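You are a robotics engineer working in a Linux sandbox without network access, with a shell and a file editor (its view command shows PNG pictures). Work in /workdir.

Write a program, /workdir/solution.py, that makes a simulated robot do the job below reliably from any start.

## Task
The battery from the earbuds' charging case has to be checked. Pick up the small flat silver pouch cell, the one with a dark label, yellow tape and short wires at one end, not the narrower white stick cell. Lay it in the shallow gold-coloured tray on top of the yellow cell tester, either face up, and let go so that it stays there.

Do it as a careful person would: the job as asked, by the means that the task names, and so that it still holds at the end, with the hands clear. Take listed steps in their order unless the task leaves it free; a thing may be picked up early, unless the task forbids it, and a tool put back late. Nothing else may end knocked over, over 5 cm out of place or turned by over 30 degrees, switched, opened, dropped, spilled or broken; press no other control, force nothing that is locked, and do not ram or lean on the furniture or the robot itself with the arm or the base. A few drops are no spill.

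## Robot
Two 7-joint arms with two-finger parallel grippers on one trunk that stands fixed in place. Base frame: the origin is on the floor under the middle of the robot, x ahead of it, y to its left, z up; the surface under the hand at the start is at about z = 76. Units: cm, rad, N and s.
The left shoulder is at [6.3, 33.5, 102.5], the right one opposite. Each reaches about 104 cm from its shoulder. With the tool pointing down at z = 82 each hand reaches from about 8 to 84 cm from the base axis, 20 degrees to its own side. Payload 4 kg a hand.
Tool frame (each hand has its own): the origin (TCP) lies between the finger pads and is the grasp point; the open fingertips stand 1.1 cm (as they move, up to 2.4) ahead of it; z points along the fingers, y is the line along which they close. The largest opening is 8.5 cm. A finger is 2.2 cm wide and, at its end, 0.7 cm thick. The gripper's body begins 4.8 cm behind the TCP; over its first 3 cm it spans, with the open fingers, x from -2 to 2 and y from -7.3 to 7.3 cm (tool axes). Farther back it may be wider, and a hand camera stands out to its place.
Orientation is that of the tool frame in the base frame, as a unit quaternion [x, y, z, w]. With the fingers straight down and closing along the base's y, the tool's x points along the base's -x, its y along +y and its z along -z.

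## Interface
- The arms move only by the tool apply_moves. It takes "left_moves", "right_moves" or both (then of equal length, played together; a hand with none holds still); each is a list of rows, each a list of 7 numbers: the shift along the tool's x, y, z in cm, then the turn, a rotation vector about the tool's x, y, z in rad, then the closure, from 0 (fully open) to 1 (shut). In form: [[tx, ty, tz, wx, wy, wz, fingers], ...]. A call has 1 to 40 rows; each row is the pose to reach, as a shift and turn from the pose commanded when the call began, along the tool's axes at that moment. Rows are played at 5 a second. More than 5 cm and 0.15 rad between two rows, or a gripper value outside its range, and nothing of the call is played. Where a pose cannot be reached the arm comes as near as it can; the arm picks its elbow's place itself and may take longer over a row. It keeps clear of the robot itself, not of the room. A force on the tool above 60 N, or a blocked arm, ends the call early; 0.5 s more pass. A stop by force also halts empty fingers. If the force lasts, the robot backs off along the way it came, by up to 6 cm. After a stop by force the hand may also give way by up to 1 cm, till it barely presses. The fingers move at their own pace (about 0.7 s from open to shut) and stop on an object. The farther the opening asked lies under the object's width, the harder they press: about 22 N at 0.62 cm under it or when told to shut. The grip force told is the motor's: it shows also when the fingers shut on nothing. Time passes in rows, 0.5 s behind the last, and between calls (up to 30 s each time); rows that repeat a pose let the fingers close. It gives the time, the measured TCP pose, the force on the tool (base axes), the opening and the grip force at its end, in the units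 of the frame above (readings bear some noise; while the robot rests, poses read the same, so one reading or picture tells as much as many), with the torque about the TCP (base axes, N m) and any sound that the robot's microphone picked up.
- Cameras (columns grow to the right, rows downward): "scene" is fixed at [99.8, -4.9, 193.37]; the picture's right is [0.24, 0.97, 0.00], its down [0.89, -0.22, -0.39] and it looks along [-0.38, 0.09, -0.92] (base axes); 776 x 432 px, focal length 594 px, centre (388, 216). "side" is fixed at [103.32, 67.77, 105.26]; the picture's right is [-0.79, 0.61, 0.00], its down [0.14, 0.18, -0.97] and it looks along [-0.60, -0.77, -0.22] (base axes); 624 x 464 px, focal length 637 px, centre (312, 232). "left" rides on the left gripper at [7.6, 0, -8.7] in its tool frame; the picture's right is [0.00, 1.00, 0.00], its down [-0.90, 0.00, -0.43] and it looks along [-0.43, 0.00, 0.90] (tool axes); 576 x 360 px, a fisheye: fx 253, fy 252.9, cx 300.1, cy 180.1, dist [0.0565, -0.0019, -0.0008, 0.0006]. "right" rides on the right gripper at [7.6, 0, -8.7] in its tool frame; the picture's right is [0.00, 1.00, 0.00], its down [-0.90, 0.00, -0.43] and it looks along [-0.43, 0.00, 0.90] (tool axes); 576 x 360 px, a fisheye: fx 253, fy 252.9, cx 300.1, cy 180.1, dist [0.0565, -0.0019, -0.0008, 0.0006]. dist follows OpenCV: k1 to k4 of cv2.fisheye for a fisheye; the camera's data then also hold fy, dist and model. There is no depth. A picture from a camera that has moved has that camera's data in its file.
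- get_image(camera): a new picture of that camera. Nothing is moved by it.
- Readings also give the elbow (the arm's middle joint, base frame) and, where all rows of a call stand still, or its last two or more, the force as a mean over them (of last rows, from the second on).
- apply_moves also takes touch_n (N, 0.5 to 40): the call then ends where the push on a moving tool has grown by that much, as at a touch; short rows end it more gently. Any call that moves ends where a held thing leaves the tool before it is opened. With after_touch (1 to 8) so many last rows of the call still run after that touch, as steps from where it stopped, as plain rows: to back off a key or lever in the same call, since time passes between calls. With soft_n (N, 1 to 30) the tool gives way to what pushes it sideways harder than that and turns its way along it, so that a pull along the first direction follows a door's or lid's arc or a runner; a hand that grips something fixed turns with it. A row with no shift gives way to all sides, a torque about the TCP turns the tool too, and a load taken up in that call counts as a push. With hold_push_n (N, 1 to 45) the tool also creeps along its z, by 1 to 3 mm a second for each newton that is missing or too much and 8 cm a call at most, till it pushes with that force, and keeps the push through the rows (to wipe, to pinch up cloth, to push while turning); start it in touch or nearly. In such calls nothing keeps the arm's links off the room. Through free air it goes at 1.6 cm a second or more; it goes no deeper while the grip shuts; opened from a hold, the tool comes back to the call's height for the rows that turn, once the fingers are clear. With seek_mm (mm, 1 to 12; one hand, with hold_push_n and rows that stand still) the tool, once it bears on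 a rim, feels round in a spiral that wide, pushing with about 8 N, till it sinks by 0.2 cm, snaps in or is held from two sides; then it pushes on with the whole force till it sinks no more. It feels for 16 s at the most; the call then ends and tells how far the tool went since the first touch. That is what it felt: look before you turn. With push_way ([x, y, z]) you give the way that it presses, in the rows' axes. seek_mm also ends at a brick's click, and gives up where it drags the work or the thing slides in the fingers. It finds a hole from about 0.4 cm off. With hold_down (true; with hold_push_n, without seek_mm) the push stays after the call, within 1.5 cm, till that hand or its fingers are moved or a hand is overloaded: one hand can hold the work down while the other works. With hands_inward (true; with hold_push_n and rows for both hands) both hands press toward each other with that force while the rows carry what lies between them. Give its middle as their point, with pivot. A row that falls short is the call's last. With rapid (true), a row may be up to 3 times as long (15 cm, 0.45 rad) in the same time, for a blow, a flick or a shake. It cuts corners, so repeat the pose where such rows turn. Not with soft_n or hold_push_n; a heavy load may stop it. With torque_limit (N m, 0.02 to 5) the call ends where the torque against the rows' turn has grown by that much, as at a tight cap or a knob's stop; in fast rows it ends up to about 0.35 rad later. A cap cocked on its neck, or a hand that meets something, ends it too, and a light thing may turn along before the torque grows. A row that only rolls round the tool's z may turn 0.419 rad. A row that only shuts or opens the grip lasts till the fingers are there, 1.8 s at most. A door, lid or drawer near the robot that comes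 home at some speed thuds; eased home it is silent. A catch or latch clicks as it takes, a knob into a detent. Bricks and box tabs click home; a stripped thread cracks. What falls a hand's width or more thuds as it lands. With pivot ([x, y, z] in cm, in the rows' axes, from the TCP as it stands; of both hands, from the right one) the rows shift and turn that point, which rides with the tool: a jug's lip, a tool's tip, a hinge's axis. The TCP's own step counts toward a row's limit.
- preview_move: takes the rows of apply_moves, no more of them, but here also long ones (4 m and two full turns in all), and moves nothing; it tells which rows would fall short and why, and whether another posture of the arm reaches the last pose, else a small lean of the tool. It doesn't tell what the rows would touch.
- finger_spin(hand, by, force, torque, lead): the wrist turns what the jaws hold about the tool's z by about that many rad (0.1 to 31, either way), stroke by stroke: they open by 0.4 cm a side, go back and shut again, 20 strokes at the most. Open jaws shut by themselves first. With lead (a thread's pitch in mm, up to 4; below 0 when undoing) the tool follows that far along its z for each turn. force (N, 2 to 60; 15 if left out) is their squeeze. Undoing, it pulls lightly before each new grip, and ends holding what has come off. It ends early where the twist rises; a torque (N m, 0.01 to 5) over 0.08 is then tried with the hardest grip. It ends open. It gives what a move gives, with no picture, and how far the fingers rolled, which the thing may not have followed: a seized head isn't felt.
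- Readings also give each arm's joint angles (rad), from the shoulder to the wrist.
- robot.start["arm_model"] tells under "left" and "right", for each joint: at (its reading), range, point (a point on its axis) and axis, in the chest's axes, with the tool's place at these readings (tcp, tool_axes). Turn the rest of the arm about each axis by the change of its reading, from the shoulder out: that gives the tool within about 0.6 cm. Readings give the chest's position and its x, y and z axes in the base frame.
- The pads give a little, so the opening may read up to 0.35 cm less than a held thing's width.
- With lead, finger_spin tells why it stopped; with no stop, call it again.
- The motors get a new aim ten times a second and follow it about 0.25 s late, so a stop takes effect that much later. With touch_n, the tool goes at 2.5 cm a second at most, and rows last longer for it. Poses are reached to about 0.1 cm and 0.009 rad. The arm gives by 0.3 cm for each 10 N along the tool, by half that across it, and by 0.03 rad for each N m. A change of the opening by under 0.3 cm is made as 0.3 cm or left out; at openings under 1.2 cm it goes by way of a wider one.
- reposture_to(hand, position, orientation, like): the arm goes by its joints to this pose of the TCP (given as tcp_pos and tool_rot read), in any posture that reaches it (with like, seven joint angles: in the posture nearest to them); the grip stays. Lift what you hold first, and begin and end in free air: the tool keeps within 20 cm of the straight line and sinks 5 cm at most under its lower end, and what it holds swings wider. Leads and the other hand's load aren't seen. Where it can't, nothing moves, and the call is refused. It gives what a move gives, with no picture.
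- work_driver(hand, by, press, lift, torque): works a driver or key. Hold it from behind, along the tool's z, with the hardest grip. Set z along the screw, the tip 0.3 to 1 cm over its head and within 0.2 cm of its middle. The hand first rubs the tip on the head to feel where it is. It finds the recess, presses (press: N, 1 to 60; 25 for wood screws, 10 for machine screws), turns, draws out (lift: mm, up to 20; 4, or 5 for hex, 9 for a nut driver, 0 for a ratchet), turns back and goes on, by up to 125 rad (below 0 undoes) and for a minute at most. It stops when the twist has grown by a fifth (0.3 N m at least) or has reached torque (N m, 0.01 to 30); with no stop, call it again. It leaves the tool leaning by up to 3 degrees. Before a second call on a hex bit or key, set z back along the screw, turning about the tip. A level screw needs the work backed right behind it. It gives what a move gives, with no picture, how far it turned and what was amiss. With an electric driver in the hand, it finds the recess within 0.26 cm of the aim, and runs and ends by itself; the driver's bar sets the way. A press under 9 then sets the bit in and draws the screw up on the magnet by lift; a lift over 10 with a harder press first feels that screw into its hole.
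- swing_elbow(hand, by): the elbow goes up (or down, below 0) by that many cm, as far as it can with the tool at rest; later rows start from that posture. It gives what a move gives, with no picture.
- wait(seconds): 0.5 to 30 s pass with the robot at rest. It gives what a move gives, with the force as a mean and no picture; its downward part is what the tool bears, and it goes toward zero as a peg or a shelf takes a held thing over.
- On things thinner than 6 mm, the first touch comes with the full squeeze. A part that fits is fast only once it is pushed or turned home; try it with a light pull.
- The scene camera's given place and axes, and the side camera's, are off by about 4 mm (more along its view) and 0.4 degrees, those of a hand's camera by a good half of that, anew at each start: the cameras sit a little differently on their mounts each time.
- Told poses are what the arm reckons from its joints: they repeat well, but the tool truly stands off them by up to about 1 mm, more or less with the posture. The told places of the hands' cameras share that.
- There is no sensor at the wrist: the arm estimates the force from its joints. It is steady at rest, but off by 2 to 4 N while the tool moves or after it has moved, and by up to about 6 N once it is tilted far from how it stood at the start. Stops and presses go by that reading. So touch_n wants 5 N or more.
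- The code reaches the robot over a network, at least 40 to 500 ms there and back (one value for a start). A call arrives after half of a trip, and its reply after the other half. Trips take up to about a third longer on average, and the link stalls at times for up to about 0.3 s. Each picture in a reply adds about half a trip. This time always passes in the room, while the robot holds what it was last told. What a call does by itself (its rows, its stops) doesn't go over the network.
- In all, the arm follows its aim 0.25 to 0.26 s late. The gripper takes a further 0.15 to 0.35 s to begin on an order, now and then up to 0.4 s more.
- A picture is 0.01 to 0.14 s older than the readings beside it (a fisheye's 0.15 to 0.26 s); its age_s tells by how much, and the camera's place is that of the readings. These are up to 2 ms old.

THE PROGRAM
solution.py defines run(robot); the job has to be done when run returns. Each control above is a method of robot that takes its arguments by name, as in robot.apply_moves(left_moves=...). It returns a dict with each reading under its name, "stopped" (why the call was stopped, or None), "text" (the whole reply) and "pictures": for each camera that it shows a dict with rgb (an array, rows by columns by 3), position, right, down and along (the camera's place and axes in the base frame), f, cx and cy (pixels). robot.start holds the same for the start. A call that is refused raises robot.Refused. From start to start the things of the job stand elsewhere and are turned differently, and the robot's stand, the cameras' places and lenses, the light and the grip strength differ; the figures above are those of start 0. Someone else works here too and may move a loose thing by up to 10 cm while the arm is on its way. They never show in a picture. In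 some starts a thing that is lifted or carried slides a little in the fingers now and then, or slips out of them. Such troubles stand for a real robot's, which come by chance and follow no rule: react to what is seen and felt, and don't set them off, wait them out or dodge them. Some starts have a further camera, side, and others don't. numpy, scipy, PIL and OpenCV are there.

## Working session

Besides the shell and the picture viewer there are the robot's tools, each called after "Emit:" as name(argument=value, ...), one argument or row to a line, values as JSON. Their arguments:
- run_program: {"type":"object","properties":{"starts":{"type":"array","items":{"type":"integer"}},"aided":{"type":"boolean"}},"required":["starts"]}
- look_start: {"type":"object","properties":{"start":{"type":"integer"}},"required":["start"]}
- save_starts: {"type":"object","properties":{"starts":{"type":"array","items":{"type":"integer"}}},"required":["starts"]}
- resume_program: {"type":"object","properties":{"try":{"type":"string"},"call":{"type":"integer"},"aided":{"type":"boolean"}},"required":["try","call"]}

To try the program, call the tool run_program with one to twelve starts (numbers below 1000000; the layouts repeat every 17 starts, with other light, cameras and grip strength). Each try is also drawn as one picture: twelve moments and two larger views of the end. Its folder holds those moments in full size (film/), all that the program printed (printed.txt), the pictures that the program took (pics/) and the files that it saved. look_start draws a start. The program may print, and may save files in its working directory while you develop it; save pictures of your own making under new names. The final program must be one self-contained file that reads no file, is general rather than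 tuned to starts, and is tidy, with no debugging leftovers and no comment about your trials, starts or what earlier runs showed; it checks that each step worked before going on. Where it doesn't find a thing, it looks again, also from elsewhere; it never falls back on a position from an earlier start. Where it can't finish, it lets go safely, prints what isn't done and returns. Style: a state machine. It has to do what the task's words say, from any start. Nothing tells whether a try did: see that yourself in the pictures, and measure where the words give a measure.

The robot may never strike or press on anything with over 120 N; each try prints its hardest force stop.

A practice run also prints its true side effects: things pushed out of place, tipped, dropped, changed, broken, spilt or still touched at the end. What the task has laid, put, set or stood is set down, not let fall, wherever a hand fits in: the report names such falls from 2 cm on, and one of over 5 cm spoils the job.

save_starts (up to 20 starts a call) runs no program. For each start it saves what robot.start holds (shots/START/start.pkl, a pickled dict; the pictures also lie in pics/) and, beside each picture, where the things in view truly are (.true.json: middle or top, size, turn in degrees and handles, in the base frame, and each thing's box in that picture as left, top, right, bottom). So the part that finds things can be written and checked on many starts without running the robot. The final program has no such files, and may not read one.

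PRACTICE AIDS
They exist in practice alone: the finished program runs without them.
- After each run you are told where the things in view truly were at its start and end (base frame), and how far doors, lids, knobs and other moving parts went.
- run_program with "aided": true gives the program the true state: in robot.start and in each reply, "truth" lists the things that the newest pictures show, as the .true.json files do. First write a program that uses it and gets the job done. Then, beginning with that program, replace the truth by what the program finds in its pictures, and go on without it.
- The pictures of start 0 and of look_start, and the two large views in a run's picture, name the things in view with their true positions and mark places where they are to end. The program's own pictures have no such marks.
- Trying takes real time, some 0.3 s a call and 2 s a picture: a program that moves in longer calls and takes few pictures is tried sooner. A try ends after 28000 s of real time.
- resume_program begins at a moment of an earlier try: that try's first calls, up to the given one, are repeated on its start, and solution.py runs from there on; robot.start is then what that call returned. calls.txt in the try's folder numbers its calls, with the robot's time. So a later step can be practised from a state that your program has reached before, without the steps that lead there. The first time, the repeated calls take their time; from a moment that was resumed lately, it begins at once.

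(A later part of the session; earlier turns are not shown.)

```bash
cd /workdir; ls; ls runs; cat runs/006_start25/log.txt; echo ------; cat runs/006_start17/log.txt; wc -l dev/*.py
```

```text
dev
pics
runs
shots
solution.py
start0
002_start0
003_start1
003_start2
003_start3
003_start4
003_start5
003_start8
004_start10
004_start11
004_start12
004_start13
004_start14
004_start15
004_start16
004_start6
004_start7
004_start9
006_start17
006_start25
     mv right 7 [ 41.99 -39.96  99.04] err [-0.01  0.04  0.04] [180.  -0.  -0.] w 8.51  [-0.2, 0.9, -0.9]
     mv left 14 [49.95 27.11 95.93] err [-0.05  0.11 -0.07] [180.  -0.   0.] w 8.51  [-0.8, -0.6, -0.7]
     mv left 14 [49.99 27.01 96.06] err [ 0.02 -0.05  0.1 ] [98. 11. -0.] w 8.51  [-0.9, 1.1, -2.2]
     mv left 14 [50.03 27.07 95.94] err [ 0.04  0.05 -0.05] [15. 22. -0.] w 8.51  [0.1, 0.4, -0.3]
     mv left 4 [50.   26.86 96.01] err [ 0.   -0.14  0.01] [-8. 25.  0.] w 8.51  [-0.5, 1.2, 2.5]
     mv left 2 [52.01 24.   94.02] err [ 0.01 -0.    0.02] [-12.  25.  -0.] w 8.51  [-2.2, 1.3, 1.1]
search t 16.8 cell None tray  
     see [([77.85, 18.75, 76.65], -97, 0.83), ([77.68, -49.85, 76.65], 4, 0.37)]
     see [([78.04, -9.11, 81.25], -21, 0.18)]
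survey t 16.8 cell ([77.85, 18.75, 76.65], -97, 0.83) tray ([81.94, -13.16, 80.7], 90, 0.38) 
     mv left 8 [72.95 19.8  88.02] err [-0.    0.06  0.02] [-12.  25.  -0.] w 0.0  [-1.4, 0.4, 1.7]
     see [([77.56, 19.02, 76.2], -96, 0.91), ([77.56, 19.01, 76.19], -97, 0.91)]
inspect t 20.9 cell ([77.56, 19.02, 76.2], -96, 0.91) tray  
plan t 20.9 cell ([77.53, 19.02, 76.65], -96, 0.91) tray  ('left', array([-96.,  25.,   5.]), array([-0.3,  0. ]), 2.4, np.float64(-0.12))
     mv left 14 [77.56 19.28 82.62] err [-0.01 -0.04  0.02] [-96.  25.   5.] w 2.39  [-1.0, -0.8, -0.7]
     see [([77.63, 19.18, 76.23], -97, 0.91)]
     mv left 12 [77.64 19.51 77.11] err [-0.03  0.04  0.01] [-96.  25.   5.] w 2.39  [0.0, -0.4, 0.3]
     see [([77.62, 19.15, 76.33], -98, 0.77)]
approach t 28.7 cell ([77.62, 19.15, 76.65], -98, 0.77) tray  
     mv left 12 [77.64 19.42 76.29] err [-0.02 -0.02  0.89] [-97.  25.   4.] w 2.39 stopped in row 10 (left hand): the force on the tool changed by as much as was asked; the commanded pose now l [-0.8, -0.6, 1.4]
     mv left 4 [77.6  19.48 79.96] err [-0.04  0.05 -0.04] [-98.  25.   4.] w 1.61  [-1.5, -0.7, 0.4]
take t 35.0 cell ([77.62, 19.15, 76.65], -98, 0.77) tray  
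     mv left 12 [65.31 14.21 79.91] err [ 0.05 -0.04 -0.09] [-31.  36.   0.] w 1.61  [0.0, 0.8, 0.1]
     mv left 7 [65.37 -4.08 79.97] err [ 0.11 -0.04 -0.03] [-31.  36.   0.] w 1.61  [0.1, 1.7, 1.3]
     mv left 3 [71.29 -6.63 80.03] err [0.02 0.02 0.03] [-31.  36.  -0.] w 1.56  [0.1, 0.2, 0.3]
carry t 42.3 cell ([77.62, 19.15, 76.65], -98, 0.77) tray ([81.94, -13.17, 80.7], 90, 0.38) 
     mv left 2 [74.61 -8.69 82.27] err [-0.08  0.05 -0.13] [-31.  36.  -0.] w 0.0 stopped in row 2 (left hand): the held thing left the tool; the commanded pose is now the measured one [-0.8, 0.5, -0.1]
   EXC Setback('the cell slipped out of the fingers')
aim t 43.5 cell ([77.62, 19.15, 76.65], -98, 0.77) tray ([81.94, -13.17, 80.7], 90, 0.38) 
     mv left 2 [74.61 -8.68 85.15] err [ 0.    0.01 -0.12] [-31.  36.  -0.] w 0.0  [-1.4, -0.8, 1.0]
recover t 45.5 cell ([74.61, -8.69, 76.65], -98, 0.77) tray  
     mv left 1 [74.66 -8.67 88.04] err [0.05 0.01 0.04] [-31.  36.  -0.] w 0.0  [-0.2, 0.3, 1.3]
     mv left 2 [70.31 -6.11 88.07] err [-0.03 -0.02  0.07] [-31.  25.  -0.] w 0.0  [-1.3, -1.0, -0.7]
     see [([74.87, -8.94, 76.5], -33, 0.85), ([74.86, -8.93, 76.58], -34, 0.85)]
inspect t 47.7 cell ([74.87, -8.94, 76.5], -33, 0.85) tray  
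plan t 47.7 cell ([74.86, -8.93, 76.65], -33, 0.85) tray  ('left', array([-33.,  25.,   0.]), array([-0.3,  0. ]), 2.4, np.float64(-0.12))
     mv left 3 [74.64 -8.68 82.59] err [ 0.03  0.09 -0.01] [-33.  25.   0.] w 2.39  [-1.4, -0.2, 0.2]
     see [([74.76, -9.0, 76.39], -33, 0.83), ([76.85, -8.91, 74.06], 177, 0.23)]
     mv left 11 [74.43 -8.9  76.99] err [-0.08 -0.07 -0.11] [-34.  25.  -0.] w 2.39  [0.0, 0.0, 0.0]
     see [([74.83, -8.98, 76.68], -33, 0.59)]
approach t 54.0 cell ([74.83, -8.98, 76.65], -33, 0.59) tray  
     mv left 11 [74.56 -8.85 76.05] err [-0.03 -0.04  0.65] [-34.  25.  -0.] w 2.39 stopped in row 11 (left hand): the force on the tool changed by as much as was asked; the commanded pose now l [-0.8, -0.2, 2.2]
     mv left 4 [74.56 -8.85 79.93] err [-0.    0.01 -0.07] [-34.  25.  -0.] w 1.61  [-0.9, -0.3, -1.1]
take t 60.5 cell ([74.83, -8.98, 76.65], -33, 0.59) tray  
     mv left 2 [71.31 -8.38 80.08] err [0.05 0.03 0.08] [-31.  36.   0.] w 1.61  [1.2, 1.0, 2.8]
     mv left 1 [71.21 -6.97 79.95] err [-0.05 -0.09 -0.05] [-31.  36.  -0.] w 1.61  [-0.2, -0.1, 1.2]
     mv left 1 [71.31 -6.64 79.95] err [ 0.04  0.03 -0.05] [-32.  36.   0.] w 1.61  [-0.5, -0.9, 0.9]
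carry t 64.4 cell ([74.83, -8.98, 76.65], -33, 0.59) tray ([81.93, -13.18, 80.7], 90, 0.38) 
     mv left 2 [74.72 -8.67 82.53] err [0.05 0.08 0.13] [-31.  36.  -0.] w 1.61  [-0.8, 0.6, 0.9]
aim t 66.4 cell ([74.83, -8.98, 76.65], -33, 0.59) tray ([81.6, -13.08, 80.7], 91, 0.44) 
     mv left 4 [ 80.97 -12.8   82.34] err [-0.04 -0.08 -0.06] [-31.  35.   0.] w 1.61  [-0.5, 2.1, 0.1]
     mv left 16 [ 81.   -12.77  80.95] err [-0.01 -0.06  0.95] [-32.  35.   0.] w 1.61 stopped in row 14 (left hand): the force on the tool changed by as much as was asked; the commanded pose now l [-0.9, -0.3, 2.6]
     mv left 3 [ 80.95 -12.74  83.87] err [-0.07  0.01  0.02] [-32.  35.   0.] w 2.55  [-0.8, 0.0, -0.9]
lay t 75.6 cell ([81.6, -13.08, 81.25], -31, 0.0) tray  
     mv left 2 [ 80.98 -12.82  88.09] err [ 0.03 -0.07  0.09] [-32.  35.  -0.] w 2.55  [-1.8, 0.5, 0.3]
     mv left 2 [ 77.31 -10.5   90.32] err [-0.03 -0.03  0.07] [-32.  29.  -0.] w 0.0  [-1.3, -0.3, 0.8]
     see [([81.32, -12.81, 81.15], -32, 0.85), ([81.33, -12.81, 81.07], -31, 0.84)]
inspect t 78.6 cell ([81.32, -12.81, 81.15], -32, 0.85) tray  
plan t 78.6 cell ([81.32, -12.81, 81.15], -32, 0.85) tray  ('left', array([-33.,  25.,   0.]), array([-0.3,  0. ]), 2.4, np.float64(-0.12))
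     mv left 3 [72.12 -7.35 93.26] err [-0.07  0.02 -0.06] [-31.  25.  -0.] w 0.0  [-2.0, 0.4, 1.4]
     see [([81.34, -12.79, 81.36], -31, 0.87)]
     mv left 4 [63.72 -2.12 97.29] err [ 0.06  0.03 -0.03] [-31.  25.   0.] w 0.0  [0.2, 0.9, 0.0]
withdraw t 83.4 cell ([81.34, -12.79, 81.15], -31, 0.87) tray  
------
     mv right 9 [ 41.96 -40.    99.05] err [-0.04 -0.    0.05] [180.  -0.  -0.] w 8.51  [2.0, -1.6, 0.8]
     mv left 5 [49.94 27.01 95.95] err [-0.06  0.01 -0.05] [180.  -0.  -0.] w 8.51  [3.4, 0.5, 0.5]
     mv left 14 [49.96 26.94 96.02] err [-0.01 -0.07  0.04] [97. 11.  0.] w 8.51  [0.0, 0.7, 2.1]
     mv left 14 [50.1  27.04 96.05] err [0.11 0.03 0.06] [15. 22.  0.] w 8.51  [1.8, 1.8, 1.5]
     mv left 4 [49.9  27.02 95.92] err [-0.1   0.02 -0.08] [-8. 25.  0.] w 8.51  [2.1, 1.2, 2.4]
     mv left 2 [52.   23.97 93.96] err [ 0.   -0.03 -0.04] [-12.  25.  -0.] w 8.51  [1.9, 2.2, 2.1]
search t 13.3 cell None tray  
     see [([64.74, 25.7, 76.65], 180, 0.76), ([69.4, -42.62, 76.65], 180, 0.34)]
     see [([69.47, -13.01, 81.25], 97, 0.25), ([74.07, -7.08, 81.25], -169, 0.2)]
survey t 13.3 cell ([64.74, 25.7, 76.65], 180, 0.76) tray ([70.89, -8.37, 80.7], 90, 0.4) 
     mv left 4 [59.86 26.39 88.04] err [0.08 0.03 0.04] [-7. 25.  0.] w 0.0  [1.9, 1.1, 0.7]
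     see [([65.27, 26.25, 76.45], 179, 0.91), ([65.27, 26.24, 76.48], 179, 0.91)]
inspect t 16.1 cell ([65.27, 26.25, 76.45], 179, 0.91) tray  
plan t 16.1 cell ([65.25, 26.24, 76.65], 179, 0.91) tray  ('left', array([-1., 25.,  0.]), array([-0.3, -0.2]), 2.4, np.float64(-0.08))
     mv left 3 [64.99 26.   82.66] err [ 0.03 -0.05  0.06] [-1. 25. -0.] w 2.41  [3.9, 0.8, 1.3]
     see [([65.22, 26.13, 76.62], 179, 0.92)]
     mv left 12 [64.91 26.   77.07] err [-0.01  0.06 -0.03] [-1. 25. -0.] w 2.41  [2.1, 1.7, 2.4]
     see [([65.12, 26.22, 76.75], -180, 0.71)]
approach t 21.0 cell ([65.12, 26.22, 76.65], -180, 0.71) tray  
     mv left 12 [64.77 26.01 76.05] err [-0.05 -0.01  0.65] [ 0. 25. -0.] w 2.41 stopped in row 12 (left hand): the force on the tool changed by as much as was asked; the commanded pose now l [2.7, 1.4, 2.8]
     mv left 4 [64.78 25.98 79.97] err [ 0.01 -0.02 -0.03] [ 1. 25. -0.] w 1.65  [3.0, 1.3, 0.4]
take t 27.0 cell ([65.12, 26.22, 76.65], -180, 0.71) tray  
     mv left 5 [54.4  20.5  79.98] err [ 0.01  0.03 -0.02] [-33.  25.   0.] w 1.65  [1.8, 3.1, 0.8]
     mv left 7 [54.43  1.11 79.94] err [ 0.03 -0.08 -0.06] [-33.  25.   0.] w 1.65  [1.9, 1.5, 0.2]
     mv left 3 [60.38 -1.49 79.97] err [-0.02  0.08 -0.03] [-33.  25.   0.] w 1.65  [2.4, 1.4, 1.0]
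carry t 32.0 cell ([65.12, 26.22, 76.65], -180, 0.71) tray ([70.89, -8.36, 80.7], 89, 0.4) 
     mv left 2 [63.69 -3.8  82.39] err [-0.07 -0.06 -0.01] [-33.  25.  -0.] w 1.6  [0.6, 0.6, -0.1]
aim t 33.0 cell ([65.12, 26.22, 76.65], -180, 0.71) tray ([71.58, -8.1, 80.7], 90, 0.45) 
     mv left 5 [71.68 -8.16 82.51] err [ 0.01 -0.    0.11] [-32.  26.  -0.] w 1.6  [1.4, 1.4, 0.4]
     mv left 17 [71.73 -8.14 80.59] err [0.06 0.02 0.59] [-32.  25.   0.] w 1.6 stopped in row 17 (left hand): the force on the tool changed by as much as was asked; the commanded pose now l [1.1, 1.9, 1.4]
     mv left 3 [71.68 -8.11 83.51] err [-0.04  0.03 -0.07] [-32.  25.   0.] w 2.55  [1.3, 0.3, 2.1]
lay t 41.9 cell ([71.58, -8.1, 81.25], -32, 0.0) tray  
     mv left 2 [71.71 -8.14 88.08] err [ 0.03 -0.03  0.08] [-32.  25.   0.] w 2.6  [2.4, 0.7, -1.0]
     mv left 2 [67.29 -5.4  90.23] err [-0.07  0.02 -0.02] [-32.  25.   0.] w 0.0  [2.4, 1.7, 1.7]
     see [([72.07, -8.26, 81.42], 146, 0.84), ([72.07, -8.26, 81.36], 146, 0.84)]
inspect t 43.8 cell ([72.07, -8.26, 81.42], 146, 0.84) tray  
plan t 43.8 cell ([72.07, -8.26, 81.42], 146, 0.84) tray  ('left', array([-1., 25.,  0.]), array([-0.3, -0.2]), 2.4, np.float64(-0.08))
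     mv left 3 [62.29 -2.14 93.23] err [0.06 0.04 0.  ] [-33.  25.  -0.] w 0.0  [4.0, 1.7, 1.1]
     see [([72.12, -8.33, 81.34], 145, 0.72)]
     mv left 4 [53.76  3.22 97.21] err [-0.03  0.03 -0.02] [-32.  25.   0.] w 0.0  [2.2, 1.9, -0.2]
withdraw t 47.8 cell ([72.12, -8.33, 81.42], 145, 0.72) tray  
   15 dev/ev1.py
    6 dev/ev1s.py
   22 dev/ev2.py
   89 dev/gather.py
   20 dev/geo.py
   26 dev/hooks.py
   10 dev/mont.py
  279 dev/part1.py
  538 dev/part2.py
   10 dev/summ.py
   11 dev/z.py
 1026 total
```

```bash
cd /workdir; cat dev/part1.py
```

```text
"""Lay the pouch cell in the tray of the cell tester.

One hand does the whole job. It is tilted forward, with its camera on the upper
side: that lengthens its reach, and the camera looks straight down between the
fingers. Hand positions are those of the toe, the lowest edge of the fingertips.
Units are cm, rad and N, in the base frame.
"""
from collections import namedtuple
from itertools import product

import cv2
import numpy as np
from scipy.optimize import minimize
from scipy.spatial.transform import Rotation
from scipy.special import ndtr

UP = np.array([0.0, 0.0, 1.0])

# The bench and the things on it.
BENCH_Z = 76.0
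BENCH_WINDOW = (np.array([62.0, 0.0]), np.array([36.0, 56.0]))  # middle, half size
CELL_HALF = (1.21, 0.79)      # body without the wires
CELL_THICK = 0.55
TAPE_FROM = 0.58              # along the body, from its middle toward the wires
LABEL_SPAN = (-1.01, 0.33, 0.57)
TAPE_COLOUR = np.array([1.0, 0.8, 0.12])
TRAY_HALF = (3.9, 2.9)
TRAY_Z = BENCH_Z + 4.7
TESTER_HALF = (4.7, 3.7)
TESTER_TOP = TRAY_Z + 0.5

Sighting = namedtuple("Sighting", "point yaw score")  # middle of the upper face


def flat(angle):
    return np.array([np.cos(angle), np.sin(angle), 0.0])


def wrap(angle):
    return (angle + np.pi) % (2 * np.pi) - np.pi


def apart(a, b):
    """Level distance between two points."""
    return float(np.hypot(a[0] - b[0], a[1] - b[1]))


def lattice(half_u, half_v, step):
    """Points (u, v) that cover a rectangle about the origin, as rows by columns by 2."""
    axes = [step * np.arange(-round(half / step), round(half / step) + 1) for half in (half_u, half_v)]
    return np.stack(np.meshgrid(*axes, indexing="ij"), axis=-1)


def spread(point, yaw, uv):
    """Lays points (u, v) level about a point, with u along yaw."""
    return point + uv[..., :1] * flat(yaw) + uv[..., 1:] * flat(yaw + np.pi / 2)


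def local(point, yaw, points):
    """The inverse of spread."""
    return (points - point) @ np.column_stack([flat(yaw), flat(yaw + np.pi / 2)])


# ---------------------------------------------------------------- seeing

class View:
    """A picture with its camera."""

    def __init__(self, picture, shift=0.0):
        self.data = picture
        self.rgb = cv2.GaussianBlur(picture["rgb"].astype(np.float32), (0, 0), 0.6)
        self.axes = np.column_stack([picture[k] for k in ("right", "down", "along")])
        self.origin = np.asarray(picture["position"], float) + shift * self.axes[:, 0]

    def pixels(self, points):
        x, y, z = np.moveaxis((points - self.origin) @ self.axes, -1, 0)
        if self.data.get("model") == "fisheye":
            radius = np.maximum(np.hypot(x, y), 1e-9)
            angle = np.arctan2(radius, z)
            scale = angle * np.polyval([*self.data["dist"][::-1], 1.0], angle ** 2) / radius
        else:
            scale = 1.0 / np.maximum(z, 1e-3)
        return (self.data["cx"] + self.data["f"] * x * scale,
                self.data["cy"] + self.data.get("fy", self.data["f"]) * y * scale)

    def colours(self, points):
        """The colours at a grid of points; black where they are out of the picture."""
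        column, row = (np.clip(a, -9, 9999).astype(np.float32) for a in self.pixels(points))
        return cv2.remap(self.rgb, column, row, cv2.INTER_LINEAR)

    def grain(self, point):
        """The size of a pixel at a point."""
        return np.linalg.norm(point - self.origin) / self.data["f"]

    def at_height(self, point, z):
        """The point at height z that is seen in the same direction."""
        return self.origin + (point - self.origin) * (z - self.origin[2]) / (point[2] - self.origin[2])

    def plan(self, window, z, step):
        """The level plane at height z as seen from above: its points and their colours."""
        middle, half = window
        points = spread(np.array([middle[0], middle[1], z]), 0.0, lattice(*half, step))
        return points, self.colours(points)


def around(point, radius):
    return point[:2], (radius, radius)


def yellowness(rgb):
    """About 0.3 for the tape and for gold; near 0 for grey, red, green and dark."""
    red, green, blue = np.moveaxis(rgb, -1, 0)
    return (np.minimum(red, green) - blue - 0.3 * np.abs(red - 1.25 * green)) / (red + green + blue + 60)


def patch(uv, u_from, u_to, half_v, blur):
    """A blurred rectangle, sampled at points (u, v)."""
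    u, v = uv[..., 0], uv[..., 1]
    return ((ndtr((u - u_from) / blur) - ndtr((u - u_to) / blur))
            * (ndtr((v + half_v) / blur) - ndtr((v - half_v) / blur))).ravel()


class CellFace:
    """The cell from above: yellow tape, silver pouch and label, on a ground of any colour."""

    anchor = np.array([(TAPE_FROM + CELL_HALF[0]) / 2, 0.0])
    yaws = np.radians(np.arange(0, 360, 15))

    def __init__(self, grain, step):
        self.uv = lattice(CELL_HALF[0] + 0.3, CELL_HALF[1] + 0.25, step)
        blur = np.hypot(0.9 * grain, 0.3 * step)
        tape = patch(self.uv, TAPE_FROM, CELL_HALF[0], CELL_HALF[1] + 0.02, blur)
        pouch = patch(self.uv, -CELL_HALF[0], TAPE_FROM, CELL_HALF[1] - 0.02, blur)
        label = patch(self.uv, *LABEL_SPAN, blur)
        grey = np.ones(3)
        columns = [np.kron(tape, TAPE_COLOUR), np.kron(tape, grey),
                   np.kron(pouch - label, grey), np.kron(label, grey)]
        columns += [np.kron(1 - tape - pouch, channel) for channel in np.eye(3)]
        self.design = np.column_stack(columns).astype(np.float32)
        self.solver = np.linalg.pinv(self.design)
        tape_alone = columns[:2] + [np.kron(1 - tape, channel) for channel in np.eye(3)]
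        self.bases = [np.linalg.qr(np.column_stack(c))[0].astype(np.float32) for c in (columns, tape_alone)]

    def rate(self, colours):
        """For each set of samples, how much better the whole face fits than a mere yellow spot."""
        samples = colours.reshape(len(colours), -1)
        whole, spot = (np.mean((samples - samples @ b @ b.T) ** 2, axis=1) + 16.0 for b in self.bases)
        tape, haze, silver, label = (samples @ self.solver[:4].T).T
        yellow = np.clip((tape - 0.5 * np.maximum(haze, 0)) / (0.35 * np.maximum(silver, 90)), 0, 1)
        bright = np.clip(silver / np.maximum(0.8 * label, 0.4 * np.maximum(tape, 50)), 0, 1)
        return (1 - whole / spot) * yellow * bright


class TrayFace:
    """The tray from above: a gold floor within a dark rim."""

    anchor = np.zeros(2)
    yaws = np.radians(np.arange(0, 180, 5))

    def __init__(self, grain, step):
        along = np.linspace(-0.9, 0.9, int(2 * TRAY_HALF[1] / step))[:, None]
        normals = np.array([[1, 0], [-1, 0], [0, 1], [0, -1]])[:, None]
        edges = (normals + along * normals[..., ::-1]) * TRAY_HALF
        self.uv = np.stack([edges * 0.4, edges * 0.7, edges - normals * (0.15 + grain), edges + normals * 0.15])
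        self.uv = self.uv.reshape(16, -1, 2)

    @staticmethod
    def rate(colours):
        """For each set of samples, how well gold fills the floor and ends at all four sides."""
        rings = colours.reshape(len(colours), 4, 4, -1, 3)
        filled = np.clip(yellowness(rings[:, :3]) / 0.12, 0, 1).mean(axis=(1, 2, 3))
        inner, rim = rings[:, 2, ..., 0], rings[:, 3, ..., 0]
        sides = np.clip(1 - rim / (inner + 1), -0.3, 1).mean(axis=2)
        return filled ** 2 * (sides.mean(axis=1) + sides.min(axis=1)) / 2


def scan(face, points, colours, seeds, step, count):
    """Tries a face at every yaw with its anchor on the seed pixels of a plan; gives the best, set apart."""
    rows, columns = np.nonzero(seeds)
    if not len(rows):
        return []
    pad = int(np.abs(face.uv - face.anchor).sum(axis=-1).max() / step) + 2
    padded = np.pad(colours, ((pad, pad), (pad, pad), (0, 0)))
    scores = []
    for yaw in face.yaws:
        reach = np.rint(spread(np.zeros(3), yaw, face.uv - face.anchor) / step).astype(int).reshape(-1, 3) + pad
        scores.append(face.rate(padded[rows[:, None] + reach[:, 0], columns[:, None] + reach[:, 1]]))
    best, yaws = np.max(scores, axis=0), face.yaws[np.argmax(scores, axis=0)]
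    found = []
    for k in np.argsort(-best):
        point = spread(points[rows[k], columns[k]], yaws[k], -face.anchor)
        if all(apart(point, other.point) > 1.5 for other in found):
            found.append(Sighting(point, yaws[k], best[k]))
        if len(found) == count or best[k] < 0.15:
            break
    return found


def fit(view, face_type, guess, step):
    """Refines a sighting; in a close view of the cell, its apparent size also gives its height."""
    grain = view.grain(guess.point)
    face = face_type(grain, step)
    close = face_type is CellFace and grain < 0.12

    def pose(x):
        point = guess.point + [x[0], x[1], 0.0]
        return view.at_height(point, point[2] + (x[3] if close else 0.0)), guess.yaw + x[2]

    def cost(x):
        return -face.rate(view.colours(spread(*pose(x), face.uv))[None])[0]

    steps = np.diag([0.15, 0.15, 0.1, 0.5][:4 if close else 3])
    result = minimize(cost, 0 * steps[0], method="Nelder-Mead",
                      options=dict(initial_simplex=np.vstack([0 * steps[0], steps]), xatol=0.005, fatol=1e-4))
    point, yaw = pose(result.x)
    return Sighting(point, wrap(yaw), -result.fun)


def cell_sightings(view, window, heights):
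    """Likely places of the cell's upper face at about the given heights, the best first."""
    step, found = 0.1, []
    for z in heights:
        points, colours = view.plan(window, z, step)
        seeds = yellowness(cv2.blur(colours, (3, 3))) > 0.13
        seeds[1::2] = seeds[:, 1::2] = False
        face = CellFace(view.grain(points.mean(axis=(0, 1))), 0.15)
        found += [fit(view, CellFace, guess, 0.07) for guess in scan(face, points, colours, seeds, step, 4)]
    return sorted(found, key=lambda sighting: -sighting.score)


def tray_sighting(view, window):
    """The likeliest place of the tray's floor, or None."""
    step = 0.2
    points, colours = view.plan(window, TRAY_Z, step)
    seeds = cv2.blur((yellowness(colours) > 0.1).astype(np.float32), (25, 25)) > 0.65
    face = TrayFace(view.grain(points.mean(axis=(0, 1))), 0.8)
    found = [fit(view, TrayFace, guess, 0.3) for guess in scan(face, points, colours, seeds, step, 2)]
    return max(found, key=lambda sighting: sighting.score, default=None)


def camera_shift(view, tcp, axes):
    """How far a hand camera truly sits to its right, from the mirror line of the shut fingers."""
    step, half_span, half_search = 0.02, 30, 35
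    zy = lattice(1.4, step * (half_span + half_search), step) + [0.5, 0.0]
    points = tcp + 1.1 * axes[:, 0] + zy[..., :1] * axes[:, 2] + zy[..., 1:] * axes[:, 1]
    slope = np.gradient(view.colours(points).mean(axis=(0, 2)))
    spans = np.lib.stride_tricks.sliding_window_view(slope, 2 * half_span + 1)
    mirror = -np.sum(spans * spans[:, ::-1], axis=1) / (np.sum(spans ** 2, axis=1) + 1e-6)
    return -step * (np.argmax(mirror) - half_search) if mirror.max() > 0.75 else None


def clutter(colours, step):
    """Which pixels of a plan show something other than bare bench or mat."""
    red, green, blue = np.moveaxis(colours, -1, 0)
    light = colours.mean(axis=-1)
    grey = (np.ptp(colours, axis=-1) < 0.25 * light + 6) & (light > 3)
    bench = grey & (light < 1.9 * np.median(light[grey] if grey.any() else light))
    mat = red > 1.2 * np.maximum(green, blue)
    mat &= yellowness(colours) < 0.08
    smooth = cv2.medianBlur(colours.astype(np.uint8), int(0.8 / step) * 2 + 1).astype(np.float32)
    thin = np.abs(colours - smooth).max(axis=-1) > 0.2 * smooth.max(axis=-1) + 12
    return thin | ~(bench | mat)


class ClutterMap:
    """Where a view shows things standing in the way, leaving out the cell itself."""

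    def __init__(self, view, window, z, step, cell=None):
        points, colours = view.plan(window, z, step)
        if cell is not None:
            outside = (np.abs(local(view.at_height(cell.point, z), cell.yaw, points)) - CELL_HALF).max(axis=-1)
            colours[outside < 0.25] = np.median(colours[(outside >= 0.25) & (outside < 0.6)], axis=0)
        self.taken = clutter(colours, step).astype(np.float32)
        self.corner, self.step = points[0, 0, :2], step

    def share(self, points):
        """The share of a grid of points that is not clear."""
        index = ((points[..., :2] - self.corner) / self.step).astype(np.float32)
        return float(cv2.remap(self.taken, index[..., 1], index[..., 0], cv2.INTER_LINEAR, borderValue=1).mean())
```

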